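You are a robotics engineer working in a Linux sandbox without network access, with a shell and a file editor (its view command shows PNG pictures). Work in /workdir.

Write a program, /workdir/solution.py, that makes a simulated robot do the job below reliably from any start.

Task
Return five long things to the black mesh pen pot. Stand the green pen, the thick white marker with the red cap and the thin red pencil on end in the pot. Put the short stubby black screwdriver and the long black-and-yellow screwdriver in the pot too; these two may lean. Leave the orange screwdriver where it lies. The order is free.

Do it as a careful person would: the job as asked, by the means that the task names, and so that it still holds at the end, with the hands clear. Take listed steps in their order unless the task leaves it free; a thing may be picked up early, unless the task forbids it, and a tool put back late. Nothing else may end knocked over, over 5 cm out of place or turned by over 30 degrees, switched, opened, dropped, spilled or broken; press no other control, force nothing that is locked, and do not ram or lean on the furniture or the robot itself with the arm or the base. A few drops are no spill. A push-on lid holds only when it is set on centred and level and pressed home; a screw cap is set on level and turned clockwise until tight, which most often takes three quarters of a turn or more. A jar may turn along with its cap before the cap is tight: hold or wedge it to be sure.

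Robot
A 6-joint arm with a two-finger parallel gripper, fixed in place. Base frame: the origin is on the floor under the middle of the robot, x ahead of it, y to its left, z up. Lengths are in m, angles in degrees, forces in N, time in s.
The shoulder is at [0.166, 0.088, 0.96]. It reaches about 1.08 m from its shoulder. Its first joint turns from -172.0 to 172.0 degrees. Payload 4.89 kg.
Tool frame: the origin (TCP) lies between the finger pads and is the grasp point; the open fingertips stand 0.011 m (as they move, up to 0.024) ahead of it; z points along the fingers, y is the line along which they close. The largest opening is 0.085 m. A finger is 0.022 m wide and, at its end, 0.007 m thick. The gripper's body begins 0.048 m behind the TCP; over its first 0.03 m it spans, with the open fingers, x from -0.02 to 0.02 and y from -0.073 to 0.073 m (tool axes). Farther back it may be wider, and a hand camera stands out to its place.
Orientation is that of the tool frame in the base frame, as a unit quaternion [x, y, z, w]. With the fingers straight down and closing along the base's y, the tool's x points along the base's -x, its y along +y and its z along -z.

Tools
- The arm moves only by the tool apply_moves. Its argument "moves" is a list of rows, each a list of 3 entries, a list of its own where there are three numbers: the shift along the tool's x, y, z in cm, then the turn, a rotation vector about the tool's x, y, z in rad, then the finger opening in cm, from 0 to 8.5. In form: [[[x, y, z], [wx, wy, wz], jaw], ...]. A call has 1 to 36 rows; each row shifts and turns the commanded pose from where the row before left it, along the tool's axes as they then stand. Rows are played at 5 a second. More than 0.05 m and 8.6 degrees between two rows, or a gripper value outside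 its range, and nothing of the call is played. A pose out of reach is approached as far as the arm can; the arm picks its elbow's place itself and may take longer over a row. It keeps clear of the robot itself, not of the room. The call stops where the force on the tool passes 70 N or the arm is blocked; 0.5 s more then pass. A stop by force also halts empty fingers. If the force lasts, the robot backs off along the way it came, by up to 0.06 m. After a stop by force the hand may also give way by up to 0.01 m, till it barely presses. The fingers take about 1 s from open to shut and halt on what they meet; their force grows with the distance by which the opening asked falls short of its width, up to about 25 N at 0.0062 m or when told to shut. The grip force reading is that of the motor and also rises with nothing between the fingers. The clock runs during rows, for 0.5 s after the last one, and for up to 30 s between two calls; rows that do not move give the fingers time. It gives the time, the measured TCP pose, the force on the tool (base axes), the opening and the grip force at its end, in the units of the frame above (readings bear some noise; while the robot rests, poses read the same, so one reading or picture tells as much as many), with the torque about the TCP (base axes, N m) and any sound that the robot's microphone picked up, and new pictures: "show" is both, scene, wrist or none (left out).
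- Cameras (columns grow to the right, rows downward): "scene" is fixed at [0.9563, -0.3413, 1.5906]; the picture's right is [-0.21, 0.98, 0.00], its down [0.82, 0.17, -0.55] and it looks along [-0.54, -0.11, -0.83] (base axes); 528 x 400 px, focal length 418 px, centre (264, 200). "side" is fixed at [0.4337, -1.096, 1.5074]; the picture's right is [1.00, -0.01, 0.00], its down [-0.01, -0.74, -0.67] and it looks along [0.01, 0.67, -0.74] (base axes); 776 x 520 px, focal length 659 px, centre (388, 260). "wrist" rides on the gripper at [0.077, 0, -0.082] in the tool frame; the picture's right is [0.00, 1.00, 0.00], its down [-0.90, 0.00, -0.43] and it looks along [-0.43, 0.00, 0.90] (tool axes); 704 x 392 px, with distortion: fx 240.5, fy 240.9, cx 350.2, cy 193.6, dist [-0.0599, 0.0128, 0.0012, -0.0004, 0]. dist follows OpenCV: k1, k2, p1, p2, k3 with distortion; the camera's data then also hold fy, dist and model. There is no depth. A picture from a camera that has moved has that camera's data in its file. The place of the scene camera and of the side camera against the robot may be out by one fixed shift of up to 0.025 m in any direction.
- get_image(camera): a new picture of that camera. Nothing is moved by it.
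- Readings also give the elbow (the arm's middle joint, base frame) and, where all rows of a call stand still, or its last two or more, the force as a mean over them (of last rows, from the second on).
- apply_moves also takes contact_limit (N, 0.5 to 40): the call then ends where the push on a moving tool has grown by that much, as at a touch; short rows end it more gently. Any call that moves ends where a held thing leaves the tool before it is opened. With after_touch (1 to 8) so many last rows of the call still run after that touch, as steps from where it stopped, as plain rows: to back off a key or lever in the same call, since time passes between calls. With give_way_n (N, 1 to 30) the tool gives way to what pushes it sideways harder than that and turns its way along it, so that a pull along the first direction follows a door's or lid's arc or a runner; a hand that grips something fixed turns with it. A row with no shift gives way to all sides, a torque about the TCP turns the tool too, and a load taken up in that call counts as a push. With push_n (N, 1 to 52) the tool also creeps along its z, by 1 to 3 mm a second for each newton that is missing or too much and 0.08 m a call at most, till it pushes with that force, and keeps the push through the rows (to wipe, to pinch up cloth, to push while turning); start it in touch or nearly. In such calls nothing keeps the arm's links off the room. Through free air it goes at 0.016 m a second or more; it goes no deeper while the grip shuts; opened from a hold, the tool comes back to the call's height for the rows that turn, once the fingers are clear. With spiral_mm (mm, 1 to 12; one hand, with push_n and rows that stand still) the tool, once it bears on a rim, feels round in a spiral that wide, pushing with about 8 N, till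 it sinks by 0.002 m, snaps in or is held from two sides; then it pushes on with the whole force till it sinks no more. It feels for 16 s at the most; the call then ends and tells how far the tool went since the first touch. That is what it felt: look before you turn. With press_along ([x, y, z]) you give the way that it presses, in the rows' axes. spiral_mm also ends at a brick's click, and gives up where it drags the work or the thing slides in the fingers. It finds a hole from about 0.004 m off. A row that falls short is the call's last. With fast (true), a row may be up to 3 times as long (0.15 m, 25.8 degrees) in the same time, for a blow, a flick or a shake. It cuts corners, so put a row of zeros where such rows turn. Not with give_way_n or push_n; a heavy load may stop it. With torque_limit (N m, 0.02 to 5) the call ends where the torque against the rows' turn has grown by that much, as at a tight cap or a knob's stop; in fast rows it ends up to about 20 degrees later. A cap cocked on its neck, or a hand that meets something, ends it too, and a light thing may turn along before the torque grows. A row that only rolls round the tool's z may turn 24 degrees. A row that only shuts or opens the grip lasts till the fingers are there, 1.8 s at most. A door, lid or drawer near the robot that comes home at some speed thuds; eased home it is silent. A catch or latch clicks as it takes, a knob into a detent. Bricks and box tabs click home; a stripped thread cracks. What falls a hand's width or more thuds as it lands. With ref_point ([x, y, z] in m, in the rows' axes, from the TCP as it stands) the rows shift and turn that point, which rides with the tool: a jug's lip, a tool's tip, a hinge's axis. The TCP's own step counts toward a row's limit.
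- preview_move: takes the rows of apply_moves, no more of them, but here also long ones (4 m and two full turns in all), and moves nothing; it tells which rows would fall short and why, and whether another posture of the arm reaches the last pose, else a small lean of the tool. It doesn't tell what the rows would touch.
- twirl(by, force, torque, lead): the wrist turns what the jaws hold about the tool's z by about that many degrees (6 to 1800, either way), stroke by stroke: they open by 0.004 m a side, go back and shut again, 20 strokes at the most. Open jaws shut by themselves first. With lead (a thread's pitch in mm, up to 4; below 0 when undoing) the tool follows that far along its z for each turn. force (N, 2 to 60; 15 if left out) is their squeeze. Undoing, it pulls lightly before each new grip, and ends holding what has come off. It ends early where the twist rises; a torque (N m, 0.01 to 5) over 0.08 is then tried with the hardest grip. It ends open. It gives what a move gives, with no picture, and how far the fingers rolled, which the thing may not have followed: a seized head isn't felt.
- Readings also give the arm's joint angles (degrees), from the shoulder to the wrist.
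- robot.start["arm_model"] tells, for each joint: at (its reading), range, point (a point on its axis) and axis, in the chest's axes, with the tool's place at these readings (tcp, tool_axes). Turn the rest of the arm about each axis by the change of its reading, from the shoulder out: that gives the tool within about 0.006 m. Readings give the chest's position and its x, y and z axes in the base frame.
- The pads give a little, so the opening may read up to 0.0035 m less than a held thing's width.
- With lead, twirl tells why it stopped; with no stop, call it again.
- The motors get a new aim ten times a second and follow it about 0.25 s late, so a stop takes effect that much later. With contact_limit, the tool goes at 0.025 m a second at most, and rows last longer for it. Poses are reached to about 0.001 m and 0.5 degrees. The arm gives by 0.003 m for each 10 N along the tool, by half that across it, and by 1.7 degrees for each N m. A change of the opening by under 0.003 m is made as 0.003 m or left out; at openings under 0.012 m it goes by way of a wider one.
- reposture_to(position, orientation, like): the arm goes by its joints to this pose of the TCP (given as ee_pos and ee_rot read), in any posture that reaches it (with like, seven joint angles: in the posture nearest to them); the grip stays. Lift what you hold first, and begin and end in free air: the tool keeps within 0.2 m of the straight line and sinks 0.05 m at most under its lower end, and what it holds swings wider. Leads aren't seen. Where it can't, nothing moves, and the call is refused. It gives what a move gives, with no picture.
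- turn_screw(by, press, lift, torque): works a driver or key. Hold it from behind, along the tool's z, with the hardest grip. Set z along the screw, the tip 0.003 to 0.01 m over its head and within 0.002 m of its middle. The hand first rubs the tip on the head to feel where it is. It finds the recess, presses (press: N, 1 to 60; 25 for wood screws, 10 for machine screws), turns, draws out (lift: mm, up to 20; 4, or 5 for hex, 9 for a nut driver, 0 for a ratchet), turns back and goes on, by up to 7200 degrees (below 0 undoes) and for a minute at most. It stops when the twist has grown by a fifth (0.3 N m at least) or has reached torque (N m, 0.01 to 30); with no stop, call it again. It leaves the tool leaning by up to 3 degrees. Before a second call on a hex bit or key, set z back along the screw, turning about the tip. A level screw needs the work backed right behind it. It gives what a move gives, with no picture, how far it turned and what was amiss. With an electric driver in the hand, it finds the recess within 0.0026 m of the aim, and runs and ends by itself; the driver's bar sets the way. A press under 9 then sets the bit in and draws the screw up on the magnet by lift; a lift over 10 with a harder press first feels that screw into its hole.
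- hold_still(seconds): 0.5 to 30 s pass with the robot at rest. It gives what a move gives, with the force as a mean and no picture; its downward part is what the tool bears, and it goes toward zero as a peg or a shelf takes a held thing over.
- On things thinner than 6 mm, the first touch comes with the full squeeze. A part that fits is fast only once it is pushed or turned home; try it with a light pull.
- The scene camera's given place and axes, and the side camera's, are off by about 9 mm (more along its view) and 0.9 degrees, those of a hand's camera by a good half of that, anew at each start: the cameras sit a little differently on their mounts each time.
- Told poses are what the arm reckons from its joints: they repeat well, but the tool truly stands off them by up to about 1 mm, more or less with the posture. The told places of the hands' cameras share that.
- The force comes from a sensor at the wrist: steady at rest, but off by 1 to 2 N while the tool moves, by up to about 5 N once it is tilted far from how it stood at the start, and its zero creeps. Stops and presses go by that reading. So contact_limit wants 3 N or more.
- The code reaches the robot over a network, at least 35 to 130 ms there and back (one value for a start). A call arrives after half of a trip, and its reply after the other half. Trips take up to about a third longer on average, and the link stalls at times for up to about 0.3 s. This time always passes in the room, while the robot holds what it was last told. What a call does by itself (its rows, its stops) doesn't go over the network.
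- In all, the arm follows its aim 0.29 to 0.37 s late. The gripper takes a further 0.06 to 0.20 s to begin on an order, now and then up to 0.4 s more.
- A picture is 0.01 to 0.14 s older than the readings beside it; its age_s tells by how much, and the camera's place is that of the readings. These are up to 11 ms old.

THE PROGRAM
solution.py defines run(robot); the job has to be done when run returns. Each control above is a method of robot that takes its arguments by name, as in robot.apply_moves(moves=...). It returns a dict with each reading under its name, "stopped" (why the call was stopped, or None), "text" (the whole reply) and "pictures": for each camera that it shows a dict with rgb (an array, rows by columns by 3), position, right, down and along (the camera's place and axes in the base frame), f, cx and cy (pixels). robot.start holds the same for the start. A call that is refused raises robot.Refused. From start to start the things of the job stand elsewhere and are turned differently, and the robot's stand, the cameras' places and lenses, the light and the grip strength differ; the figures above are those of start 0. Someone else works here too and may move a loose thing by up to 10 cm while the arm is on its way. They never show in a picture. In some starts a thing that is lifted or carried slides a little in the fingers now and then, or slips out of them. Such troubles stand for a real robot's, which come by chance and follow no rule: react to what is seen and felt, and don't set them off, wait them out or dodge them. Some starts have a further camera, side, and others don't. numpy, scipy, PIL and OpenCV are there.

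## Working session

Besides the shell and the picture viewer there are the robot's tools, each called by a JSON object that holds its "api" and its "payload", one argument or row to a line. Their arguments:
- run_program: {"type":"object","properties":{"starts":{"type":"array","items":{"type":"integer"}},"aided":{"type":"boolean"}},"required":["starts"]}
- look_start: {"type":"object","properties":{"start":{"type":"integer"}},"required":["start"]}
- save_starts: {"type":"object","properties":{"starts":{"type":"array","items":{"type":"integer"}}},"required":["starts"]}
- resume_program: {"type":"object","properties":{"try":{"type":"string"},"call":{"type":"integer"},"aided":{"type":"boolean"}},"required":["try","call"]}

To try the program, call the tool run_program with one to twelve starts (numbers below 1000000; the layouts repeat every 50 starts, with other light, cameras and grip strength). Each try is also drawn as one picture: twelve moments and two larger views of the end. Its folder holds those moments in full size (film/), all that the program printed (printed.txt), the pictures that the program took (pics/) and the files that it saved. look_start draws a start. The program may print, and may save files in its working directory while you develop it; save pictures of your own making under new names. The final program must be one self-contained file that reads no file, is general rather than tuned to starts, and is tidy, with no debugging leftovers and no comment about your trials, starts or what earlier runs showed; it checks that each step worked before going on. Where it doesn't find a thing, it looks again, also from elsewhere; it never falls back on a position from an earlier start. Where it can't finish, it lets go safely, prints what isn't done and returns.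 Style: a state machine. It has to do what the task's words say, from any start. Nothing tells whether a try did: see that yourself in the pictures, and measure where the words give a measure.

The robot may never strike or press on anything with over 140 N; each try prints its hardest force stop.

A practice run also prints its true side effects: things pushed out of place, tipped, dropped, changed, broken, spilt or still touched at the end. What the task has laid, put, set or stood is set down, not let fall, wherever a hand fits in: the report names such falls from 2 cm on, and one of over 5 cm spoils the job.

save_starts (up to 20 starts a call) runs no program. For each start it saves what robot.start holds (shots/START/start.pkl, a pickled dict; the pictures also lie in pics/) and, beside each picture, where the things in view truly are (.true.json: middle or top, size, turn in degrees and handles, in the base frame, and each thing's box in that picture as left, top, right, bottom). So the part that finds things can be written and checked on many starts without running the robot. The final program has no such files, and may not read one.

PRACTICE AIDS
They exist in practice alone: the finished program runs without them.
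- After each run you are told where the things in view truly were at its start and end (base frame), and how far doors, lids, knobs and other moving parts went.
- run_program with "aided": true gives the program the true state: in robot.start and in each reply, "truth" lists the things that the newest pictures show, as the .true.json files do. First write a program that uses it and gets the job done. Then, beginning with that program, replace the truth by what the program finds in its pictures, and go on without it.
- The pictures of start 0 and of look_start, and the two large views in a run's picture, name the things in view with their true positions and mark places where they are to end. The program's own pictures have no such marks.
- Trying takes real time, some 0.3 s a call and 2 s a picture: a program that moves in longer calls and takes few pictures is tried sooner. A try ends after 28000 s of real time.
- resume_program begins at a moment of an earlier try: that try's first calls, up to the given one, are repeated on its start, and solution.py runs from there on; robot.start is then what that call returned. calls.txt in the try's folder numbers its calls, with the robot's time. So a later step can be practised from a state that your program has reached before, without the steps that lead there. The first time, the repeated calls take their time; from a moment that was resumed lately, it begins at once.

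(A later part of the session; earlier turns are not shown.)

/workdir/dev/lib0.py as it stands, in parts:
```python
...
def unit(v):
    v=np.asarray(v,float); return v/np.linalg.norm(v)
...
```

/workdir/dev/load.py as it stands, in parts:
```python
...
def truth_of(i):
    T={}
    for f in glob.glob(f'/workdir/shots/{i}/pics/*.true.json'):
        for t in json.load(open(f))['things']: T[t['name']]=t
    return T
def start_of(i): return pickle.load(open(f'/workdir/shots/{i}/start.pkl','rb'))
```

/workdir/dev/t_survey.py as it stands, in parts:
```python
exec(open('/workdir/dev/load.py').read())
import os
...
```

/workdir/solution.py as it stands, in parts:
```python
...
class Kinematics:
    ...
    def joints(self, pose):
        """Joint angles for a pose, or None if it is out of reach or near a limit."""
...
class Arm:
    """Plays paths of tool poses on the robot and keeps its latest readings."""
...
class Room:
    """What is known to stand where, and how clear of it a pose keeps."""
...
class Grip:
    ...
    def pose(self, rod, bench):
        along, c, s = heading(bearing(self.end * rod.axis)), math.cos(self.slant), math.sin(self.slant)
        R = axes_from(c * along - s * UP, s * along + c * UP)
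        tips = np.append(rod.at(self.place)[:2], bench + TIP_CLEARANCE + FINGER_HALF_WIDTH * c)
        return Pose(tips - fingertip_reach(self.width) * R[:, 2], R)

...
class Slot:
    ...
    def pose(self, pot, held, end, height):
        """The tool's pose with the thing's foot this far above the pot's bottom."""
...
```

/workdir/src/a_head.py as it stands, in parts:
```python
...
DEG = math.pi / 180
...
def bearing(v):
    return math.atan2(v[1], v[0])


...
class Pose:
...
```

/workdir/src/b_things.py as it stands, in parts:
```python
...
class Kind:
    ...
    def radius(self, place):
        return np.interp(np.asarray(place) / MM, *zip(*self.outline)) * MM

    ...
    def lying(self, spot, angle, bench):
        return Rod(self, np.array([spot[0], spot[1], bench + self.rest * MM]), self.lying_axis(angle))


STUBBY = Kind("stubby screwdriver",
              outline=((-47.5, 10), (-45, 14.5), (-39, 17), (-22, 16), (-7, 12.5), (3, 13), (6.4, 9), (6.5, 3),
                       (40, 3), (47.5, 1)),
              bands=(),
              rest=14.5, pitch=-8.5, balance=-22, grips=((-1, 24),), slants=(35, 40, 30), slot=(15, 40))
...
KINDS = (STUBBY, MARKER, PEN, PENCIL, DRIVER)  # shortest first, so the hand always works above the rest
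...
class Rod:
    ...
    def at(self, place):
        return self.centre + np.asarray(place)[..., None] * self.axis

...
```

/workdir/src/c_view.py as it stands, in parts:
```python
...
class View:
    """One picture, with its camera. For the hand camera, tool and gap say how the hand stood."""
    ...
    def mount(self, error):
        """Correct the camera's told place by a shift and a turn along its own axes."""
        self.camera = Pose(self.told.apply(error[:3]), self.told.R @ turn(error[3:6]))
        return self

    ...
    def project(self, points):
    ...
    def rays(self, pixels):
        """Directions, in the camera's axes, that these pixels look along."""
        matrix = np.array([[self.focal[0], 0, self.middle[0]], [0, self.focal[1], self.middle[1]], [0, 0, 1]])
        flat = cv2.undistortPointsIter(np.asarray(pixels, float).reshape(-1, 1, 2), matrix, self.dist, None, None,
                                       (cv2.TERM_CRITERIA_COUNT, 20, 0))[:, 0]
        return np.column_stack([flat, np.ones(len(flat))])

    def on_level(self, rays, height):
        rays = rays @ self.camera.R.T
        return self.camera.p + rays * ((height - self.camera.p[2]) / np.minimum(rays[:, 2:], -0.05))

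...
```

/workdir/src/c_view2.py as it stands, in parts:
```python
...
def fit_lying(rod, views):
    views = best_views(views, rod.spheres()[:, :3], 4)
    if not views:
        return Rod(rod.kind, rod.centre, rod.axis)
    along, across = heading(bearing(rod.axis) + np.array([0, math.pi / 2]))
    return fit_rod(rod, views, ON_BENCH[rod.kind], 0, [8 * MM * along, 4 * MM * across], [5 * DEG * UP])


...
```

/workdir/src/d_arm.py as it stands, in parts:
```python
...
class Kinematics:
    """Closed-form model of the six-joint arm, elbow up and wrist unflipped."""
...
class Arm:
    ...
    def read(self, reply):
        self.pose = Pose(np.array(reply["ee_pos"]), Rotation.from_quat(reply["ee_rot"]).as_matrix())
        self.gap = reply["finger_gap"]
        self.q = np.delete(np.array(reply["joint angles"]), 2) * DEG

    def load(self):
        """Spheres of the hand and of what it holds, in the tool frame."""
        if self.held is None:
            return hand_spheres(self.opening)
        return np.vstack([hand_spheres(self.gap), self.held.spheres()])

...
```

```bash
cd /workdir; cat src/f_plan.py src/g_eyes.py
```

```text
# ---------------------------------------------------------------- planning

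HOVER = 0.04  # the last look at a lying thing is taken this far above its grip
TIP_CLEARANCE = 1.2 * MM
HAND_MARGIN = 5 * MM


@dataclass
class Grip:
    """A way to take a lying thing. The fingers slope towards one of its ends, and the camera looks over it."""
    kind: Kind
    end: int
    place: float
    slant: float
    potting: bool  # that end can go into the pot; else the thing can only be moved

    @property
    def width(self):
        return 2 * float(self.kind.radius(self.place + np.array([-12, 0, 12]) * MM).max())

    @property
    def opening(self):
        return self.width + 0.018

    def pose(self, rod, bench):
        along, c, s = heading(bearing(self.end * rod.axis)), math.cos(self.slant), math.sin(self.slant)
        R = axes_from(c * along - s * UP, s * along + c * UP)
        tips = np.append(rod.at(self.place)[:2], bench + TIP_CLEARANCE + FINGER_HALF_WIDTH * c)
        return Pose(tips - fingertip_reach(self.width) * R[:, 2], R)

    def fits(self, room, rod):
        """Whether the arm gets down to this grip and up again without meeting anything."""
        pose = self.pose(rod, room.bench)
        top = room.above(pose, np.vstack([hand_spheres(self.opening), rod.seen_from(pose).spheres()]))
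        return (all(room.arm_fits(pose.towards(top, share)) for share in (0, 0.5, 1))
                and all(room.hand_gap(pose.towards(top, share), self.opening, self.kind) > HAND_MARGIN
                        for share in np.linspace(0, 1, 12)))


def potting_grips(kind):
    return [Grip(kind, end, place * MM, slant * DEG, True) for slant in kind.slants for end, place in kind.grips]


def moving_grips(kind):
    return [Grip(kind, end, kind.balance * MM, slant * DEG, False) for slant in (90, 75, 60, 45) for end in (1, -1)]


def pose_holding(held, place, point, axis, closing):
    """The tool's pose that puts this place of the held thing at a point, with its axis and the pads set so."""
    R = axes_from(axis, closing) @ axes_from(held.axis, np.array([0.0, 1.0, 0.0])).T
    return Pose(point - R @ held.at(place), R)


def plan_lay(room, rod, grip):
    """Where to lay a thing, carried in this grip, so that it can then be taken for the pot."""
    kind = rod.kind
    ends = np.array([-1, 1]) * kind.half
    corners = np.vstack([seen.at([-seen.kind.half, seen.kind.half]) for seen in room.last_seen.values()])
    free = cv2.convexHull(corners[:, :2].astype(np.float32))  # the things came from bare bench
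    options = []
    for spot in level_grid(rod.centre - 0.24, rod.centre + 0.25, 0, 0.03).reshape(-1, 3):
        for swivel in np.arange(-180, 180, 15) * DEG:
            laid = kind.lying(spot, bearing(rod.axis) + swivel, room.bench)
            outside = sum(max(0.02 - cv2.pointPolygonTest(free, end[:2].tolist(), True), 0) for end in laid.at(ends))
            options.append((np.linalg.norm(laid.centre - rod.centre) + 0.03 * abs(swivel) + 5 * outside, laid))
    options.sort(key=lambda option: option[0])
    best = [other for other in potting_grips(kind) if other.slant == kind.slants[0] * DEG]
    for _, laid in options[:2500]:
        if room.things_gap(laid.spheres(), kind) < 0.03 or room.pot_gap(laid.spheres()) < 0.05:
            continue
        askew = [kind.lying(laid.centre, bearing(laid.axis) + error * DEG, room.bench) for error in (-12, 12, 0)]
        if grip.fits(room, laid) and any(all(other.fits(room, lie) for lie in askew) for other in best):
            return laid
    return None


@dataclass
class Slot:
    """A way to stand the held thing in the pot: straight down, then leaning outwards onto the rim."""
    radius: float
    angle: float
    hand: float  # the bearing along which the hand reaches in

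    def pose(self, pot, held, end, height):
        """The tool's pose with the thing's foot this far above the pot's bottom."""
        kind, out = held.kind, heading(self.angle)
        spare = POT_BORE - self.radius - float(kind.radius(end * (kind.half - POT_HEIGHT + POT_FLOOR))) - 2 * MM
        lean = math.atan2(spare, POT_HEIGHT - POT_FLOOR) if kind.half * 2 > POT_HEIGHT else 7 * DEG
        lean *= np.interp(height, [0.006, 0.04], [1, 0])
        foot = pot + self.radius * out + (POT_FLOOR + height) * UP
        return pose_holding(held, end * kind.half, foot, -end * (math.cos(lean) * UP + math.sin(lean) * out),
                            heading(self.hand + math.pi / 2))


def plan_slot(room, held, grip, gap, blocked):
    """The slot nearest to the thing's own that leaves room for it and for the hand. Slots in blocked have failed."""
    kind = held.kind
    ahead = bearing(room.pot - room.kin.base) - 8 * DEG
    best, lowest = None, math.inf
    for swivel, inward, hand in sorted(itertools.product(range(-180, 180, 15), (0, 6), (0, -20, 20, -40, 40, -60, 60)),
                                       key=lambda option: abs(option[0]) + abs(option[2])):
        slot = Slot((kind.slot[0] - inward) * MM, ahead + (kind.slot[1] + swivel) * DEG, ahead + hand * DEG)
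        cost = abs(swivel) / 20 + inward / 3 + abs(hand) / 30
        cost += sum(8 * max(0, 1 - np.linalg.norm(slot.radius * heading(slot.angle) - foot) / 0.02) for foot in blocked)
        if cost >= lowest:
            continue
        poses = [slot.pose(room.pot, held, grip.end, height) for height in (0, 0.02, 0.04, 0.07, POT_HEIGHT)]
        top = room.above(poses[2], np.vstack([hand_spheres(gap), held.spheres()]))
        back = poses[0].shifted(-0.03 * poses[0].R[:, 2])
        if not all(room.arm_fits(pose) for pose in (poses[0], poses[2], top)):
            continue
        hand_room = [place_spheres(hand_spheres(gap + 0.008), pose) for pose in poses + [back]]
        rim_gap = min(room.pot_gap(spheres, True) for spheres in hand_room)
        hand_gap = min(room.things_gap(spheres, kind) for spheres in hand_room)
        rod_gap = min(room.things_gap(held.moved(pose).spheres(), kind) for pose in poses)
        cost += (2 * max(0, 4 * MM - rim_gap) + max(0, 5 * MM - hand_gap) + max(0, 4 * MM - rod_gap)) / MM
        if cost < lowest and rim_gap > 0:
            best, lowest = slot, cost
    return best


# ---------------------------------------------------------------- looking about

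THING_SEEN = 0.47
POT_SEEN = 0.27
NEARBY = STRAY + 0.04


class Eyes:
    """Takes pictures with the hand camera, and keeps the room up to date from them."""

    def __init__(self, robot, arm, room):
        self.robot, self.arm, self.room = robot, arm, room
        self.lens = arm.pose.local(robot.start["pictures"]["wrist"]["position"])
        self.mount = np.zeros(6)

    def snap(self):
        """A picture from where the hand is. How a held thing sits is read from it, and that thing masked."""
        arm = self.arm
        view = View(self.robot.get_image(camera="wrist")["pictures"]["wrist"], arm.pose, arm.gap).mount(self.mount)
        if arm.held is not None:
            fits = [fit_held(arm.held, view, slide) for slide in (2 * MM, 10 * MM)]
            arm.held = fits[1] if fits[1].score > fits[0].score + 0.05 else fits[0]
            view.cover_rod(arm.held.moved(arm.pose))
        return view

    def swing_to(self, pose):
        goal = self.arm.kin.joints(pose)
        if goal is None:
            raise Trouble("a pose is out of reach")
        self.arm.follow(self.room.swing(self.arm.q, goal, self.arm.load()))

    def look(self, target, distance, twist=0, slant=0):
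        """Views (one, or none if the arm can't get there) of a spot, along a bearing and slope given in degrees."""
        outward = bearing(target - self.arm.kin.base)
        for tilt, share in itertools.product(np.arange(slant, 56, 10) * DEG, (1, 0.5, 0)):
            ahead = heading(outward + share * twist * DEG)
            sight = math.sin(tilt) * ahead - math.cos(tilt) * UP
            R = axes_from(sight, -ahead - math.tan(tilt) * UP) @ turn([0, 8 * DEG, 0])
            pose = Pose(target - distance * sight - R @ self.lens, R)
            pose = pose.shifted(max(0, -self.room.headroom(place_spheres(self.arm.load(), pose))) * UP)
            if self.room.arm_fits(pose):
                self.swing_to(pose)
                return [self.snap()]
        return []

    def look_round(self, centre, radius, count, distance=0.36, slant=0):
        """Views of spots on a circle."""
        first = bearing(centre - self.arm.kin.base) + math.pi / count
        spots = centre + radius * heading(first + np.arange(count) * math.tau / count)
        return [view for i, spot in enumerate(spots) for view in self.look(spot, distance, (-45, 45)[i % 2], slant)]

    def from_afar(self, kinds):
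        """Rough places of these coloured things, and the bench's middle, from the fixed cameras."""
        views = [View(self.robot.get_image(camera=name)["pictures"][name])
                 for name in self.robot.start["pictures"] if name != "wrist"]
        aim = views[0].on_level(np.array([[0.0, 0.0, 1.0]]), self.room.bench)[0]
        places = []
        for kind in kinds:
            fits = [rod for view in views for rod in find_lying(kind, [view], self.room.bench, aim, 0.6)[:1]]
            places += [rod.centre for rod in sorted(fits, key=lambda rod: -rod.score)[:1] if rod.score > THING_SEEN]
        return places, aim

    def locate(self, kind, views, around, radius, ruled_out=()):
        """Look for a lying thing in these views. Returns whether it was found."""
        room = self.room
        for rod in find_lying(kind, views, room.bench, around, radius):
            free = room.pot_gap(rod.spheres()) > -8 * MM and room.things_gap(rod.spheres(), kind) > -8 * MM
            if rod.score > THING_SEEN and free and all(rod.apart(wrong) > 0.03 for wrong in ruled_out):
                room.note_lying(rod)
                return True
        return False

    def locate_pot(self, views, around, radius):
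        place, score = find_pot(views, self.room.bench, around, radius)
        if score > POT_SEEN:
            self.room.note_pot(place)
        return score > POT_SEEN

    def check_pot(self, views):
        """Whether the pot shows where it was last seen; its place is refined if so."""
        place, score = fit_pot(self.room.pot, views)
        if score > POT_SEEN:
            self.room.note_pot(place)
        return score > POT_SEEN
```

```bash
cd /workdir; cat src/h_job.py dev/trace.py dev/load.py dev/show.py
```

```text
# ---------------------------------------------------------------- the job

MAX_TRIES = 10
MAX_TROUBLES = 25


class Job:
    """The state machine. Each state is a method that returns the next state, or None at the end."""

    def __init__(self, robot):
        self.robot = robot
        self.arm = Arm(robot)
        self.room = Room(self.arm.kin)
        self.eyes = Eyes(robot, self.arm, self.room)
        self.centre = None  # of the part of the bench where the job is
        self.kind = self.grip = self.slot = self.laid = None
        self.tries = {kind: 0 for kind in KINDS}
        self.ruled_out = []  # lookalikes of the thing in hand
        self.blocked = []  # feet in the pot, from its middle, that didn't reach the bottom

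    def run(self):
        state, troubles = self.survey, 0
        while state is not None:
            try:
                state = state()
            except (Trouble, self.robot.Refused) as trouble:
                print(f"{state.__name__}: {trouble}")
                troubles += 1
                state = self.recover if troubles < MAX_TROUBLES else None
        for kind in KINDS:
            if kind not in self.room.potted:
                print(f"Not done: the {kind.name} is not in the pot.")

    def survey(self):
        """Look the bench over, calibrate the hand camera on its mottled top, and find the pot and the things."""
        room, eyes = self.room, self.eyes
        places, aim = eyes.from_afar([kind for kind in KINDS if kind.bands])
        self.centre = (np.min(places, axis=0) + np.max(places, axis=0)) / 2 if len(places) > 2 else aim
        self.centre[2] = room.bench
        views = eyes.look_round(self.centre, 0.25, 6)
        for twist, slant in ((-80, 30), (0, 0), (80, 30)):
            views += eyes.look(self.centre, 0.3, twist, slant)
        eyes.mount, room.bench = calibrate(views, room.bench)
        eyes.locate_pot(views, self.centre, 0.52)
        for kind in reversed(KINDS):
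            eyes.locate(kind, views, self.centre, 0.55)
        return self.choose

    def choose(self):
        todo = [kind for kind in KINDS if kind not in self.room.potted and self.tries[kind] < MAX_TRIES]
        if self.centre is None:
            return self.survey
        if self.room.pot is None:
            return self.search_pot
        if not todo:
            return None
        if todo[0] is not self.kind:
            self.kind, self.ruled_out = todo[0], []
        self.tries[self.kind] += 1
        return self.approach if self.kind in self.room.lying else self.search

    def sweeps(self, hints):
        """Ever wider looks: yields the views, and the middle and radius of what they show."""
        for spot in hints:
            spot = np.append(spot[:2], self.room.bench)
            yield self.eyes.look_round(spot, 0.06, 2, 0.32), spot, 0.3
        yield self.eyes.look_round(self.centre, 0.25, 7), self.centre, 0.55
        yield self.eyes.look_round(self.centre, 0.42, 10, 0.45, 20), self.centre, 0.7

    def search_pot(self):
        hints = [] if self.room.pot is None else [self.room.pot]
        if any(self.eyes.locate_pot(*sweep) for sweep in self.sweeps(hints)):
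            return self.choose if self.arm.held is None else self.carry
        print("The pen pot is nowhere to be seen.")
        self.tries = dict.fromkeys(KINDS, MAX_TRIES)
        return None if self.arm.held is None else self.put_back

    def search(self):
        kind, room = self.kind, self.room
        hints = [room.last_seen[kind].centre] if kind in room.last_seen else []
        hints += self.eyes.from_afar([kind])[0] if kind.bands else []
        if any(self.eyes.locate(kind, *sweep, self.ruled_out) for sweep in self.sweeps(hints)):
            return self.approach
        print(f"The {kind.name} is nowhere to be seen.")
        self.tries[kind] += MAX_TRIES // 3
        self.ruled_out = []
        return self.choose

    def plan_grip(self):
        """Choose a grip for the pot if there is one, else one to lay the thing better; the present one if it fits."""
        room, rod = self.room, self.room.lying[self.kind]
        grips = [grip for grip in potting_grips(self.kind) if grip.fits(room, rod)]
        if not grips:
            for grip in moving_grips(self.kind):
                self.laid = grip.fits(room, rod) and plan_lay(room, rod, grip)
                if self.laid:
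                    grips = [grip]
                    break
        if not grips:
            raise Trouble(f"there is no way to take the {self.kind.name}")
        at_hand = [grip for grip in grips if self.arm.pose.apart(grip.pose(rod, room.bench))[1] < 8 * DEG]
        self.grip = (at_hand + grips)[0]
        return self.grip.pose(rod, room.bench)

    def approach(self):
        """Come down over the thing in two steps, finding it anew at each."""
        arm, room, kind = self.arm, self.room, self.kind
        pose = self.plan_grip()
        arm.opening = self.grip.opening
        self.eyes.swing_to(room.above(pose, arm.load()))
        for rise in (HOVER, 0):
            before, view = room.lying.pop(kind), self.eyes.snap()
            if not self.eyes.locate(kind, [view], before.centre, NEARBY):
                self.ruled_out.append(before)
                raise Trouble(f"the {kind.name} is not where it was seen")
            pose = self.plan_grip()
            distance, angle = arm.pose.apart(Pose(np.append(pose.p[:2], arm.pose.p[2]), pose.R))
            if distance > 0.015 or angle > 12 * DEG:
                arm.straight(room.above(arm.pose, arm.load()) if rise == 0 else arm.pose)
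                return self.choose
            arm.straight(Pose(np.append(pose.p[:2], arm.pose.p[2]), pose.R))
            if rise and arm.straight(pose.shifted(rise * UP), touch=6):
                raise Trouble("the hand met something on its way down")
        return self.take

    def take(self):
        """Feel for the bench with the fingertips, shut them just above it and lift."""
        arm, room, kind = self.arm, self.room, self.kind
        pose = self.grip.pose(room.lying[kind], room.bench)
        if arm.straight(pose.shifted(6 * MM * UP), touch=5):
            raise Trouble("a finger met something on its way down")
        if arm.straight(pose.shifted(-6 * MM * UP), step=MM, touch=3):
            pose = pose.shifted(max(arm.pose.p[2] + 1.5 * MM - pose.p[2], -3 * MM) * UP)
        arm.straight(pose)
        arm.set_opening(0)
        if not self.gripping():
            raise Trouble(f"the fingers missed the {kind.name}")
        seen = room.lying.pop(kind).seen_from(arm.pose)
        arm.held = Rod(kind, seen.centre * [1, 0, 1], unit(seen.axis * [1, 0, 1]))
        self.ruled_out, self.blocked = [], []
        arm.straight(room.above(arm.pose, arm.load()))
        self.eyes.snap()
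        return self.carry if self.grip.potting else self.lay

    def gripping(self):
        return max(2 * MM, self.grip.width / 2 - 2 * MM) < self.arm.gap < self.grip.width + 6 * MM

    def put_back(self):
        self.laid = self.room.last_seen[self.kind]
        return self.lay

    def lay(self):
        """Set the held thing down on the bench."""
        arm, room, laid = self.arm, self.room, self.laid
        pose = pose_holding(arm.held, 0, laid.centre, laid.axis, np.cross(self.grip.end * laid.axis, UP))
        self.eyes.swing_to(room.above(pose, arm.load()))
        if not arm.straight(pose.shifted(0.008 * UP), touch=5):
            arm.straight(pose.shifted(-0.008 * UP), step=MM, touch=3)
        arm.straight(arm.pose.shifted(MM * UP))
        self.let_go()
        room.note_lying(laid)
        arm.straight(room.above(arm.pose, arm.load()))
        return self.choose

    def let_go(self):
        gap = self.arm.gap
        for spare in (4 * MM, 10 * MM):
            self.arm.set_opening(gap + spare)
        self.arm.held = None

    def carry(self):
        """Bring the thing to the pot, find the pot anew and choose a free part of it."""
        arm, room = self.arm, self.room
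        views = self.eyes.look(room.pot + 0.06 * heading(bearing(room.pot - arm.kin.base) + math.pi / 2), 0.3)
        if not self.eyes.locate_pot(views, room.pot, NEARBY):
            return self.search_pot
        self.slot = plan_slot(room, arm.held, self.grip, arm.gap, self.blocked)
        if self.slot is None or len(self.blocked) > 3:
            print(f"The {self.kind.name} doesn't go into the pot as it is held.")
            return self.put_back
        return self.insert

    def slot_pose(self, height):
        return self.slot.pose(self.room.pot, self.arm.held, self.grip.end, height)

    def insert(self):
        """Lower the thing till its foot meets the pot's bottom, checking on the pot above the rim and at the end."""
        arm, room, eyes = self.arm, self.room, self.eyes
        eyes.swing_to(room.above(self.slot_pose(0.04), arm.load()))
        met = arm.straight(self.slot_pose(POT_HEIGHT + 0.012), touch=5)
        if not met and eyes.check_pot([eyes.snap()]):
            arm.straight(self.slot_pose(POT_HEIGHT + 0.008))
            met = (arm.straight(self.slot_pose(0.04), touch=4) or arm.straight(self.slot_pose(0.006), 0.005, touch=4)
                   or arm.straight(self.slot_pose(-0.01), MM, touch=3))
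            foot = arm.held.moved(arm.pose).at(self.grip.end * self.kind.half)
            if foot[2] - room.bench - POT_FLOOR < 0.012 and eyes.check_pot([eyes.snap()]):
                return self.release
        self.blocked.append(self.slot.radius * heading(self.slot.angle))
        self.draw_out()
        return self.carry

    def draw_out(self):
        arm = self.arm
        arm.straight(self.room.above(arm.pose, arm.load()))

    def release(self):
        arm, room = self.arm, self.room
        arm.straight(arm.pose.shifted(0.7 * MM * UP))
        room.potted[self.kind] = arm.held.moved(arm.pose)
        self.let_go()
        arm.straight(arm.pose.shifted(-0.045 * arm.pose.R[:, 2]), 0.01)
        self.draw_out()
        return self.verify

    def verify(self):
        """Look into the pot from two sides. What doesn't show there is still to do."""
        room, eyes = self.room, self.eyes
        views = [view for twist in (-50, 50) for view in eyes.look(room.pot + 0.07 * UP, 0.24, twist, 25)]
        if not eyes.locate_pot(views, room.pot, NEARBY):
            return self.search_pot
        for kind, rod in list(room.potted.items()):
            room.potted[kind] = fit_potted(rod, views, room.pot)
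        return self.choose

    def recover(self):
        """Get the hand clear after a step went wrong."""
        arm, room = self.arm, self.room
        if arm.held is not None and not self.gripping():
            room.last_seen[self.kind] = self.kind.lying(arm.held.moved(arm.pose).centre, 0, room.bench)
            arm.held = None
        if arm.held is None and self.grip is not None:
            arm.set_opening(self.grip.opening)
        if room.headroom(place_spheres(arm.load(), arm.pose)) < 0:
            self.draw_out()
        if arm.held is None:
            return self.choose
        self.tries[self.kind] += 1
        return self.carry if self.grip.potting and self.tries[self.kind] < MAX_TRIES else self.put_back


def run(robot):
    Job(robot).run()


# ---- development tracing (not part of the final program)
import pickle, time, traceback
TN={'stubby screwdriver':'stubby screwdriver','marker':'marker pen','pen':'pen','pencil':'pencil','long screwdriver':'flat screwdriver'}
SHORT={STUBBY:'stub',MARKER:'mark',PEN:'pen',PENCIL:'pncl',DRIVER:'drvr'}
class Spy:
    def __init__(s,robot): s.r=robot; s.T={t['name']:t for t in robot.start.get('truth',[])}; s.fresh=set(); s.t=0; s.n=0; s.log=[]; s.state=''
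    def __getattr__(s,k): return getattr(s.r,k)
    def apply_moves(s,**k):
        s.n+=1; r=s.r.apply_moves(**k); s.t=r['time']
        if r.get('sound'): s.say('SOUND %s'%r['sound'])
        return r
    def get_image(s,**k):
        s.n+=1; r=s.r.get_image(**k); s.fresh={t['name'] for t in r.get('truth',[])}; s.T.update({t['name']:t for t in r.get('truth',[])}); s.pic=r['pictures'][k['camera']]; return r
    def say(s,x): LOGF.write('%4d %5.0f %-8s %s\n'%(s.n,s.t,s.state,x)); LOGF.flush()
def true_lean(t):
    L=t['size'][0]; d=min(t['size'][1:]); h=t['foot_top_z'][1]-t['foot_top_z'][0]
    th=np.arange(3,90,0.5)*DEG; th=th[th>math.atan2(d,L)]; return th[np.argmin(abs(L*np.cos(th)+d*np.sin(th)-h))]/DEG
def run(robot):
    global LOGF
    LOGF=open('trace.txt','w'); spy=Spy(robot); job=Job(spy); room=job.room; eyes=job.eyes; arm=job.arm
    def err(rod):
        t=spy.T.get(TN[rod.kind.name])
        if t is None or t['name'] not in spy.fresh: return ''
        e=(rod.centre-t['centre'])*1000; side=unit(np.cross(UP,rod.axis))
        return 'err %.0f %.0f %.0f yaw %.0f'%(e@rod.axis,e@side,e@np.cross(rod.axis,side),(bearing(rod.axis)/DEG-t['yaw']+180)%360-180)
    def wrap_state(name):
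        f=getattr(job,name)
        def g():
            spy.state=name
            try: n=f()
            except Exception as e:
                spy.say('TROUBLE %s %r gap %.1f at %s'%(job.kind and SHORT[job.kind],e,arm.gap*1000,arm.pose.p.round(3))); raise
            if name=='survey': spy.say('bench %.4f mount %s'%(room.bench,np.round(eyes.mount*1000,1)))
            if name=='approach': spy.say('%s end %d slant %.0f potting %d -> %s'%(SHORT[job.kind],job.grip.end,job.grip.slant/DEG,job.grip.potting,n.__name__))
            if name=='take': spy.say('gap %.1f'%(arm.gap*1000))
            if name=='carry' and job.slot:
                ah=bearing(room.pot-arm.kin.base)-8*DEG; spy.say('slot r %.0f az %.0f hand %.0f -> %s'%(job.slot.radius*1000,(job.slot.angle-ah)/DEG,(job.slot.hand-ah)/DEG,n.__name__))
            if name=='insert': spy.say('foot %s -> %s'%(np.round((arm.held.moved(arm.pose).at(job.grip.end*job.kind.half)-room.pot)*1000),n.__name__))
            if name=='verify':
                ah=bearing(room.pot-arm.kin.base)-8*DEG
                for k,r in room.potted.items():
                    t=spy.T.get(TN[k.name]); spy.say('  %s %.2f lean %.0f az %.0f %s %s'%(SHORT[k],r.score,r.lean()/DEG,((bearing(r.axis*np.sign(r.axis[2]))-ah)/DEG+180)%360-180,err(r),'true %.0f'%true_lean(t) if t else ''))
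            return n
        g.__name__=name; setattr(job,name,g)
    for name in STATES: wrap_state(name)
    f_loc=eyes.locate
    def locate(kind,views,around,radius,*a):
        ok=f_loc(kind,views,around,radius,*a); r=room.lying.get(kind)
        spy.say('locate %s %s'%(SHORT[kind],'%.2f %s %s'%(r.score,r.centre[:2].round(3),err(r)) if ok else 'NO %s'%[round(x.score,2) for x in find_lying(kind,views,room.bench,around,radius)[:3]])); return ok
    eyes.locate=locate
    g_=globals(); f_fit=g_['fit_pot']; last=[]
    def fit_pot2(*a): r=f_fit(*a); last.append(r); return r
    g_['fit_pot']=fit_pot2
    for nm in ('locate_pot','check_pot'):
        def h(*a,f=getattr(eyes,nm),nm=nm):
            last.clear(); ok=f(*a); p,sc=max(last,key=lambda r:r[1]); t=spy.T.get('pen pot')
            spy.say('%s %s %.2f %s'%(nm,'ok' if ok else 'NO',sc,'err %s'%np.round((p-t['centre'])[:2]*1000) if t else p[:2].round(3))); return ok
        setattr(eyes,nm,h)
    f_snap=eyes.snap
    def snap():
        before=arm.held; v=f_snap()
        spy.log.append(dict(n=spy.n,state=spy.state,kind=job.kind and job.kind.name,jpg=cv2.imencode('.png',spy.pic['rgb'][:,:,::-1])[1],pic={k:x for k,x in spy.pic.items() if k!='rgb'},p=arm.pose.p,R=arm.pose.R,gap=arm.gap,truth={k:spy.T[k] for k in spy.fresh},
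            before=before and (before.centre,before.axis),held=arm.held and (arm.held.centre,arm.held.axis),pot=room.pot,potted={k.name:(r.centre,r.axis) for k,r in room.potted.items()},end=job.grip and job.grip.end))
        if before is not None:
            h=arm.held; spy.say('held %.2f slide %.1f swivel %.1f %s'%(h.score,(h.centre-before.centre)@h.axis*1000,np.cross(before.axis,h.axis)[1]/DEG,err(h.moved(arm.pose))))
        return v
    eyes.snap=snap
    try: job.run()
    except Exception: spy.say(traceback.format_exc()); raise
    finally:
        if SAVE: pickle.dump(dict(log=spy.log,mount=eyes.mount,bench=room.bench),open('log.pkl','wb'))
SAVE=True
STATES=[n for n in 'survey choose search_pot search approach take lay put_back carry insert release verify recover straighten finish'.split() if hasattr(Job,n)]
import glob,pickle,json,sys,time
import numpy as np
for _f in sorted(glob.glob('/workdir/src/*.py')): exec(compile(open(_f).read(),_f,'exec'))
TN={'stubby screwdriver':'stubby screwdriver','marker':'marker pen','pen':'pen','pencil':'pencil','long screwdriver':'flat screwdriver'}
def truth_of(i):
    T={}
    for f in glob.glob(f'/workdir/shots/{i}/pics/*.true.json'):
        for t in json.load(open(f))['things']: T[t['name']]=t
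    return T
def start_of(i): return pickle.load(open(f'/workdir/shots/{i}/start.pkl','rb'))
import sys,pickle,cv2,numpy as np
D=pickle.load(open(sys.argv[1]+'/log.pkl','rb')); sc=float(sys.argv[2]); ns=[int(a) for a in sys.argv[3:]]
ims=[]
for l in D['log']:
    if l['n'] in ns:
        im=cv2.resize(cv2.imdecode(l['jpg'],1),None,fx=sc,fy=sc,interpolation=cv2.INTER_AREA); cv2.putText(im,str(l['n']),(3,14),0,0.5,(0,255,255),1); ims.append(im)
n=2 if sc>0.7 else 3
while len(ims)%n: ims.append(ims[0]*0)
cv2.imwrite('/workdir/dev/a.png',np.vstack([np.hstack(ims[i:i+n]) for i in range(0,len(ims),n)]))
```

```bash
cd /workdir; ls runs/009_start0; cat runs/009_start0/trace.txt | head -70; head -c 1500 runs/009_start0/printed.txt; echo; sed -n 1,5p runs/009_start0/calls.txt
```

```text
calls.txt
film
film.png
log.pkl
pics
printed.txt
solution.py
trace.txt
  20    34 survey   locate_pot ok 0.55 err [ 1. -2.]
  20    34 survey   locate drvr 0.67 [ 0.337 -0.661] err -4 2 -2 yaw 0
  20    34 survey   locate pncl 0.73 [ 0.613 -0.594] err -1 0 0 yaw -0
  20    34 survey   locate pen 0.69 [ 0.711 -0.509] err 0 -0 0 yaw -1
  20    34 survey   locate mark 0.82 [ 0.729 -0.411] err 1 -1 1 yaw -0
  20    34 survey   locate stub 0.70 [ 0.418 -0.393] err -2 0 -1 yaw -1
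  20    34 survey   bench 0.7505 mount [-0.4  1.7  0.4  4.  -3.  -2.4]
  22    46 approach locate stub 0.70 [ 0.42  -0.396] err -5 1 -2 yaw -0
  25    52 approach locate stub 0.52 [ 0.421 -0.397] err -7 0 -2 yaw 0
  26    54 approach stub end 1 slant 90 potting 0 -> take
  31    63 take     TROUBLE stub Trouble('stopped in row 5: the held thing left the tool; the commanded pose is now the measured one') gap 0.0 at [ 0.434 -0.414  0.88 ]
  36    70 search   locate stub 0.73 [ 0.409 -0.38 ] err -1 2 -1 yaw 2
  38    73 approach locate stub 0.58 [ 0.411 -0.384] err -5 3 -2 yaw 2
  41    78 approach locate stub NO [0.45, 0.43, 0.39]
  41    78 approach TROUBLE stub Trouble('the stubby screwdriver is not where it was seen') gap 51.2 at [ 0.426 -0.4    0.815]
  47    87 search   locate stub 0.50 [ 0.271 -0.271] err -164 57 -25 yaw -148
  49    90 approach locate stub NO [0.42, 0.37, 0.36]
  49    90 approach TROUBLE stub Trouble('the stubby screwdriver is not where it was seen') gap 24.0 at [ 0.312 -0.284  0.885]
  54    99 search   locate stub NO [0.43, 0.43, 0.43]
  68   126 search   locate stub NO [0.69, 0.35, 0.35]
  81   151 search   TROUBLE stub Trouble('the arm fell short of where it was sent') gap 24.0 at [ 0.113 -0.298  1.111]
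  83   153 search   TROUBLE stub Trouble('the arm fell short of where it was sent') gap 24.0 at [ 0.114 -0.299  1.11 ]
  88   160 search   locate stub NO [0.41, 0.41, 0.39]
 102   188 search   locate stub NO [0.65, 0.36, 0.35]
 115   212 search   TROUBLE stub Trouble('the arm fell short of where it was sent') gap 24.0 at [ 0.111 -0.299  1.114]
 117   214 search   TROUBLE stub Trouble('the arm fell short of where it was sent') gap 24.0 at [ 0.111 -0.299  1.114]
 119   216 search   TROUBLE stub Trouble('the arm fell short of where it was sent') gap 24.0 at [ 0.111 -0.299  1.114]
 121   218 search   TROUBLE stub Trouble('the arm fell short of where it was sent') gap 24.0 at [ 0.111 -0.299  1.114]
 123   220 search   TROUBLE stub Trouble('the arm fell short of where it was sent') gap 24.0 at [ 0.111 -0.299  1.114]
 125   223 approach TROUBLE mark Trouble('the arm fell short of where it was sent') gap 35.2 at [ 0.11  -0.299  1.114]
 127   225 approach TROUBLE mark Trouble('the arm fell short of where it was sent') gap 35.2 at [ 0.11  -0.299  1.114]
 129   227 approach TROUBLE mark Trouble('the arm fell short of where it was sent') gap 35.2 at [ 0.11  -0.299  1.114]
 131   230 approach TROUBLE mark Trouble('the arm fell short of where it was sent') gap 35.2 at [ 0.11  -0.299  1.114]
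 133   232 approach TROUBLE mark Trouble('the arm fell short of where it was sent') gap 35.2 at [ 0.11  -0.299  1.114]
 135   234 approach TROUBLE mark Trouble('the arm fell short of where it was sent') gap 35.2 at [ 0.11  -0.299  1.114]
 137   236 approach TROUBLE mark Trouble('the arm fell short of where it was sent') gap 35.2 at [ 0.11  -0.299  1.114]
 139   239 approach TROUBLE mark Trouble('the arm fell short of where it was sent') gap 35.2 at [ 0.11  -0.299  1.114]
 141   241 approach TROUBLE mark Trouble('the arm fell short of where it was sent') gap 35.2 at [ 0.11  -0.299  1.114]
 143   243 approach TROUBLE mark Trouble('the arm fell short of where it was sent') gap 35.2 at [ 0.11  -0.299  1.114]
 145   246 approach TROUBLE pen Trouble('the arm fell short of where it was sent') gap 28.2 at [ 0.11  -0.299  1.114]
 147   248 approach TROUBLE pen Trouble('the arm fell short of where it was sent') gap 28.2 at [ 0.11  -0.299  1.114]
 149   250 approach TROUBLE pen Trouble('the arm fell short of where it was sent') gap 28.2 at [ 0.11  -0.299  1.114]
 151   252 approach TROUBLE pen Trouble('the arm fell short of where it was sent') gap 28.2 at [ 0.11  -0.299  1.114]
 153   254 approach TROUBLE pen Trouble('the arm fell short of where it was sent') gap 28.2 at [ 0.11  -0.299  1.114]
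take: stopped in row 5: the held thing left the tool; the commanded pose is now the measured one
approach: the stubby screwdriver is not where it was seen
approach: the stubby screwdriver is not where it was seen
search: the arm fell short of where it was sent
search: the arm fell short of where it was sent
search: the arm fell short of where it was sent
search: the arm fell short of where it was sent
search: the arm fell short of where it was sent
search: the arm fell short of where it was sent
search: the arm fell short of where it was sent
approach: the arm fell short of where it was sent
approach: the arm fell short of where it was sent
approach: the arm fell short of where it was sent
approach: the arm fell short of where it was sent
approach: the arm fell short of where it was sent
approach: the arm fell short of where it was sent
approach: the arm fell short of where it was sent
approach: the arm fell short of where it was sent
approach: the arm fell short of where it was sent
approach: the arm fell short of where it was sent
approach: the arm fell short of where it was sent
approach: the arm fell short of where it was sent
approach: the arm fell short of where it was sent
approach: the arm fell short of where it was sent
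approach: the arm fell short of where it was sent
Not done: the stubby screwdriver is not in the pot.
Not done: the marker is not in the pot.
Not done: the pen is not in the pot.
Not done: the pencil is not in the pot.
Not done: the long screwdriver i
1 0.1 s get_image
2 0.2 s get_image
3 5.1 s apply_moves
4 5.2 s get_image
5 8.7 s apply_moves
```

```bash
cd /workdir; python3 dev/show.py runs/009_start0 0.75 22 25 38 41
```

```text
(no output)
```

View /workdir/dev/a.png

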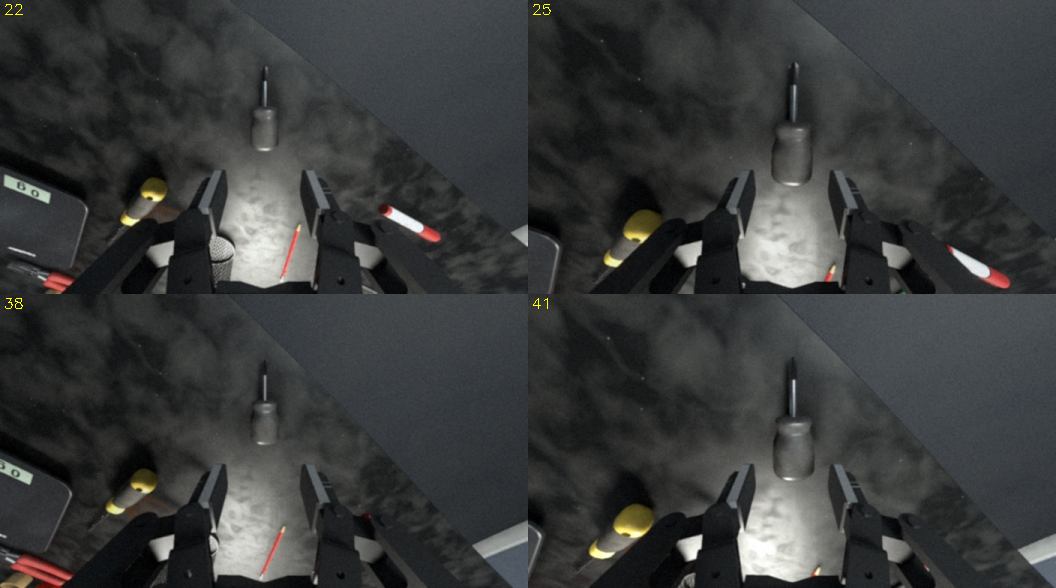

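```bash
cd /workdir; cat > dev/util.py <<'EOF'
exec(open('/workdir/dev/load.py').read())
def load_log(run):
    D=pickle.load(open(f'/workdir/runs/{run}/log.pkl','rb')); return D
def view_of(l,D):
    rgb=cv2.imdecode(l['jpg'],1)[:,:,::-1]
    v=View(dict(l['pic'],rgb=rgb),Pose(l['p'],l['R']),l['gap']).mount(D['mount']); v.rgb=rgb; return v
KN={k.name:k for k in KINDS}
def true_rod(kind,t,bench):
    return kind.lying(t['centre'],t['yaw']*DEG,bench)
def outline(v,rod):
    pl=np.linspace(-rod.kind.half,rod.kind.half,96); side=unit(np.cross(rod.axis,v.camera.p-rod.centre))
    r=rod.kind.radius(pl)[:,None]
    return v.project(np.vstack([rod.at(pl)+r*side,(rod.at(pl)-r*side)[::-1]]))
def crop(v,rods,size=260,pad=1.25,gain=1.0,cols=((0,255,0),(0,0,255),(255,128,0))):
    os_=[outline(v,r) for r in rods]; a=np.vstack(os_); c=(a.min(0)+a.max(0))/2; h=max((a.max(0)-a.min(0)).max()/2*pad,20)
    s=size/(2*h); M=np.array([[s,0,size/2-s*c[0]],[0,s,size/2-s*c[1]]],float)
    im=cv2.warpAffine(np.ascontiguousarray(v.rgb[:,:,::-1]),M,(size,size),flags=cv2.INTER_CUBIC)
    im=np.clip(im*gain,0,255).astype(np.uint8)
    for o,col in zip(os_,cols):
        if col is not None: cv2.polylines(im,[((o*s+M[:,2])*16).astype(np.int32)],True,col,1,cv2.LINE_AA,4)
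    return im
def sheet(ims,n,path='/workdir/dev/a.png'):
    ims=list(ims)
    while len(ims)%n: ims.append(ims[0]*0)
    cv2.imwrite(path,np.vstack([np.hstack(ims[i:i+n]) for i in range(0,len(ims),n)]))
def label(im,t,y=14): cv2.putText(im,str(t),(3,y),0,0.45,(0,255,255),1); return im
EOF
cat > /tmp/t.py <<'EOF'
exec(open('/workdir/dev/util.py').read())
D=load_log('009_start0'); ims=[]
for l in D['log']:
    if l['n'] in (22,25,41):
        v=view_of(l,D); t=l['truth']['stubby screwdriver']; print(t)
        tr=true_rod(STUBBY,t,D['bench']); f=fit_lying(tr,[v]); print(f.score,(f.centre-tr.centre)*1000)
        ims.append(crop(v,[tr,f],350,gain=1.6))
sheet(ims,3)
EOF
python3 /tmp/t.py
```

```text
{'name': 'stubby screwdriver', 'centre': [0.417, -0.391, 0.766], 'size': [0.095, 0.036, 0.033], 'yaw': 125.0, 'tilt': 0, 'foot_top_z': [0.75, 0.783], 'handles': [[0.432, -0.412, 0.766]]}
0.7021567623963434 [ 2.98594428 -5.02577862  0.        ]
{'name': 'stubby screwdriver', 'centre': [0.417, -0.391, 0.766], 'size': [0.095, 0.036, 0.033], 'yaw': 125.0, 'tilt': 0, 'foot_top_z': [0.75, 0.783], 'handles': [[0.432, -0.412, 0.766]]}
0.5223159888336424 [ 3.96691522 -5.76807614  0.        ]
{'name': 'stubby screwdriver', 'centre': [0.41, -0.378, 0.766], 'size': [0.095, 0.036, 0.033], 'yaw': 129.0, 'tilt': 22, 'foot_top_z': [0.744, 0.789], 'handles': [[0.426, -0.399, 0.766]]}
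0.43592637580543225 [ 2.6959596  -7.02624576  0.        ]
```

View /workdir/dev/a.png

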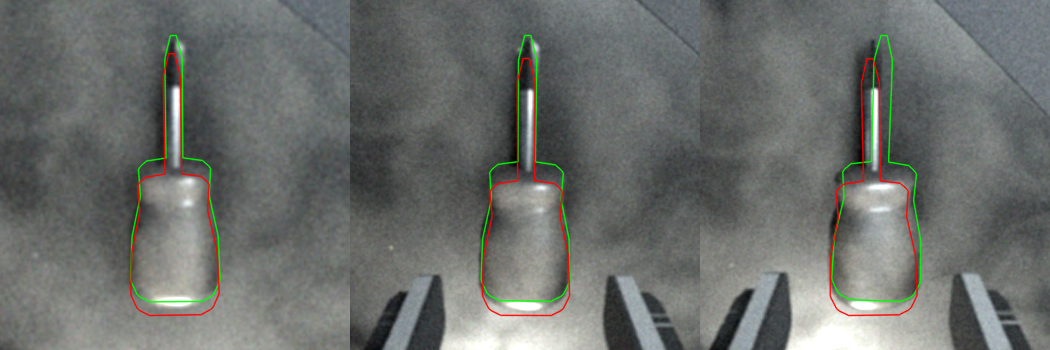

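```bash
cd /workdir; sed -n 78,85p runs/009_start0/calls.txt; cat src/*.py > solution.py; cat >> solution.py <<'EOF'
def run(robot):
    arm=Arm(robot); room=Room(arm.kin)
    print(robot.start['text'][:900])
    print(arm.q/DEG, arm.kin.joints(arm.pose))
    for d in ([0.03,0,0],[0,-0.03,0],[0,0,0.03],[-0.03,0,0]):
        print(d, robot.preview_move(moves=[[(np.array(d)@arm.pose.R*100).tolist(),[0,0,0],2.4]])['text'][:300])
EOF
```

```text
78 146.1 s get_image
79 149.2 s apply_moves
80 149.3 s get_image
81 150.6 s apply_moves
82 151.6 s apply_moves
83 152.6 s apply_moves
84 153.6 s apply_moves
85 156.4 s apply_moves
```

{"api": "resume_program", "payload": {
  "try": "009_start0",
  "call": 83,
  "aided": true
}}

```text
start 0: the program ran to its end; ended at 153 s after 4 calls; force stops 0; side effects: none; picture: runs/010_start0/film.png
truly, at the start (base frame, m): pen middle [0.711, -0.509, 0.755], turned 96.0 degrees; pen pot middle [0.484, -0.654, 0.799], turned 58.0 degrees; marker pen middle [0.728, -0.41, 0.759], turned 4.0 degrees; pencil middle [0.613, -0.593, 0.754], turned 117.0 degrees; stubby screwdriver middle [0.417, -0.391, 0.766], turned 125.0 degrees; flat screwdriver middle [0.335, -0.665, 0.765], turned -100.0 degrees
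truly, at the end (base frame, m): pen middle [0.711, -0.509, 0.755], turned 96.0 degrees; pen pot middle [0.484, -0.654, 0.799], turned 58.0 degrees; marker pen middle [0.728, -0.41, 0.759], turned 4.0 degrees; pencil middle [0.613, -0.593, 0.754], turned 117.0 degrees; stubby screwdriver middle [0.41, -0.378, 0.766], turned 129.0 degrees; flat screwdriver middle [0.335, -0.665, 0.765], turned -100.0 degrees
truly, parts that move: parts scale tare button slides from 0 (shut) to 2 (open) mm: -0 at the start, -0 to -0 on the way, -0 at the end; top pedestal drawer slides from 0 (shut) to 455 (open) mm: 0 at the start, 0 to 0 on the way, 0 at the end
time: 152.6
ee_pos: [0.1136, -0.2988, 1.1099]
ee_rot: [0.268, 0.959, -0.019, 0.094]
contact_force: [-0.1, 0.2, 0.2]
moment: [-0.06, 0.0, 0.03]
finger_gap: 0.024
gripper_force: 0.1
joint angles: [-116.2, -35.4, 0.0, 119.5, 84.2, 79.0, -85.0]
elbow: [0.175, 0.2181, 1.306]
out of reach, approached as far as the arm can: row 1 (row 1: the arm would meet the robot's body; short by 0.02 m and 6.0 degrees)
joints allow a turn about the tool's z of: [260.0, -90.0]
chest position: [0.0002, -0.0, 0.9599]
chest axes: [[1.0, 0.0, 0.0], [0.0, 1.0, 0.0], [0.0, 0.0, 1.0]]
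[-116.2  -35.4  119.5   84.2   79.   -85. ] [-2.02937957 -0.61770759  2.08406988  1.46896035  1.37878408 -1.48411773]
[0.03, 0, 0] every row is in reach
[0, -0.03, 0] would fall short: row 1 (row 1: the arm would meet the robot's body; short by 0.03 m and 0.0 degrees; no clear posture reaches the last pose from here; it does with the tool turned by [-13.0, 8.0, -3.0] degrees about the base axes)
[0, 0, 0.03] would fall short: row 1 (row 1: the arm would meet the robot's body; short by 0.01 m and 0.0 degrees; no clear posture reaches the last pose from here; it does with the tool turned by [-13.0, 8.0, -3.0] degrees about the base axes)
[-0.03, 0, 0] would fall short: row 1 (row 1: the arm would meet the robot's body; short by 0.03 m and 0.0 degrees; no clear posture reaches the last pose from here; it does with the tool turned by [-13.0, 8.0, -3.0] degrees about the base axes)
```

View /workdir/start0/pics/000_side.png

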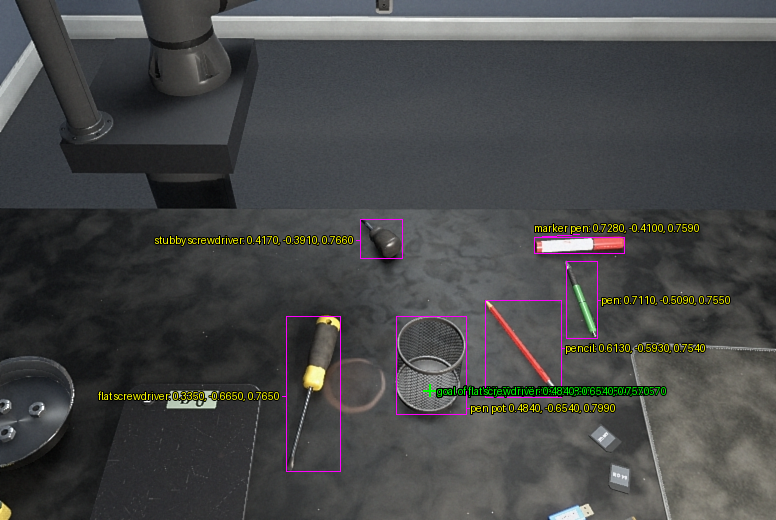

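```bash
cd /workdir; ls runs/010_start0/film; python3 -c "
exec(open('dev/load.py').read())
for i in range(0,40,3):
    s=start_of(i); k=Kinematics(s); T=truth_of(i); print(i,k.base.round(3),s['ee_pos'],s['joint angles'],round(bearing(np.array(T['pen pot']['centre'])-k.base)/DEG), list(s['pictures']))
"
```

```text
00_0s.png
01_13s.png
02_27s.png
03_46s.png
04_59s.png
05_69s.png
06_87s.png
07_99s.png
08_112s.png
09_126s.png
10_142s.png
11_153s.png
0 [0.06 0.   0.96] [0.4273, -0.2339, 1.0787] [-50.4, -10.0, 0.0, 108.4, 98.5, 90.0, -50.4] -57 ['scene', 'wrist', 'side']
3 [ 0.06 -0.    0.96] [0.0871, 0.4663, 1.1178] [69.9, -5.9, 0.0, 99.2, 93.2, 89.7, 69.9] 43 ['scene', 'wrist', 'side']
6 [0.06 0.   0.96] [0.1349, -0.5444, 1.0989] [-96.3, 5.8, 0.0, 90.3, 96.2, 90.0, -96.3] -66 ['scene', 'wrist', 'side']
9 [0.06 0.   0.96] [0.3557, 0.4739, 1.0753] [44.2, 7.5, 0.0, 91.9, 99.4, 90.0, 44.2] 38 ['scene', 'wrist', 'side']
12 [ 0.06 -0.    0.96] [0.3414, -0.5019, 1.1046] [-74.2, 9.3, 0.0, 85.4, 94.7, 90.0, -74.2] -62 ['scene', 'wrist', 'side']
15 [0.06 0.   0.96] [0.2623, 0.42, 1.108] [47.6, -6.0, 0.0, 100.8, 94.8, 90.0, 47.5] 22 ['scene', 'wrist', 'side']
18 [ 0.06 -0.    0.96] [0.3887, -0.4633, 1.0804] [-68.3, 8.7, 0.0, 89.8, 98.4, 90.0, -68.4] -70 ['scene', 'wrist', 'side']
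21 [ 0.06 -0.    0.96] [0.1326, -0.4508, 1.12] [-97.9, -7.4, 0.0, 100.3, 92.9, 90.1, -97.8] -65 ['scene', 'wrist', 'side']
24 [0.06 0.   0.96] [0.6268, -0.08, 1.1232] [-21.6, 8.8, 0.0, 83.3, 92.1, 90.0, -21.5] -67 ['scene', 'wrist', 'side']
27 [ 0.06 -0.    0.96] [0.1831, -0.5299, 1.1218] [-91.2, 4.8, 0.0, 88.1, 92.9, 90.0, -91.2] -58 ['scene', 'wrist', 'side']
30 [0.06 0.   0.96] [0.4653, -0.4264, 1.1247] [-59.6, 11.0, 0.0, 80.5, 91.5, 90.0, -59.6] -54 ['scene', 'wrist', 'side']
33 [0.06 0.   0.96] [0.5034, -0.3347, 1.1524] [-51.0, 6.4, 0.0, 81.8, 88.3, 90.0, -50.9] -56 ['scene', 'wrist', 'side']
36 [0.06 0.   0.96] [0.4017, -0.2681, 1.0928] [-56.1, -10.4, 0.0, 106.7, 96.4, 90.0, -56.1] -59 ['scene', 'wrist', 'side']
39 [0.06 0.   0.96] [-0.0161, -0.5651, 1.1168] [-111.2, 8.5, 0.0, 84.5, 93.1, 90.0, -111.2] -70 ['scene', 'wrist', 'side']
```

```bash
cd /workdir; cat > /tmp/t.py <<'EOF'
exec(open('/workdir/dev/util.py').read())
s=start_of(0); v=View(s['pictures']['side'])
print(v.on_level(v.rays([[88,127]]),0.797))
ims=[]
for i in (0,3,9,15,39,24):
    s=start_of(i); v=View(s['pictures']['side']); im=np.ascontiguousarray(s['pictures']['side']['rgb'][:,:,::-1])
    for y in (-0.14,0.14):
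        p=v.project(np.array([[-0.09,y,0.8],[-0.09,y,1.2]])).astype(int); cv2.line(im,tuple(p[0]),tuple(p[1]),(0,0,255),2)
    ims.append(label(cv2.resize(im,(388,260)),i))
sheet(ims,3)
EOF
python3 /tmp/t.py
```

```text
[[-0.08787601 -0.12989143  0.797     ]]
```

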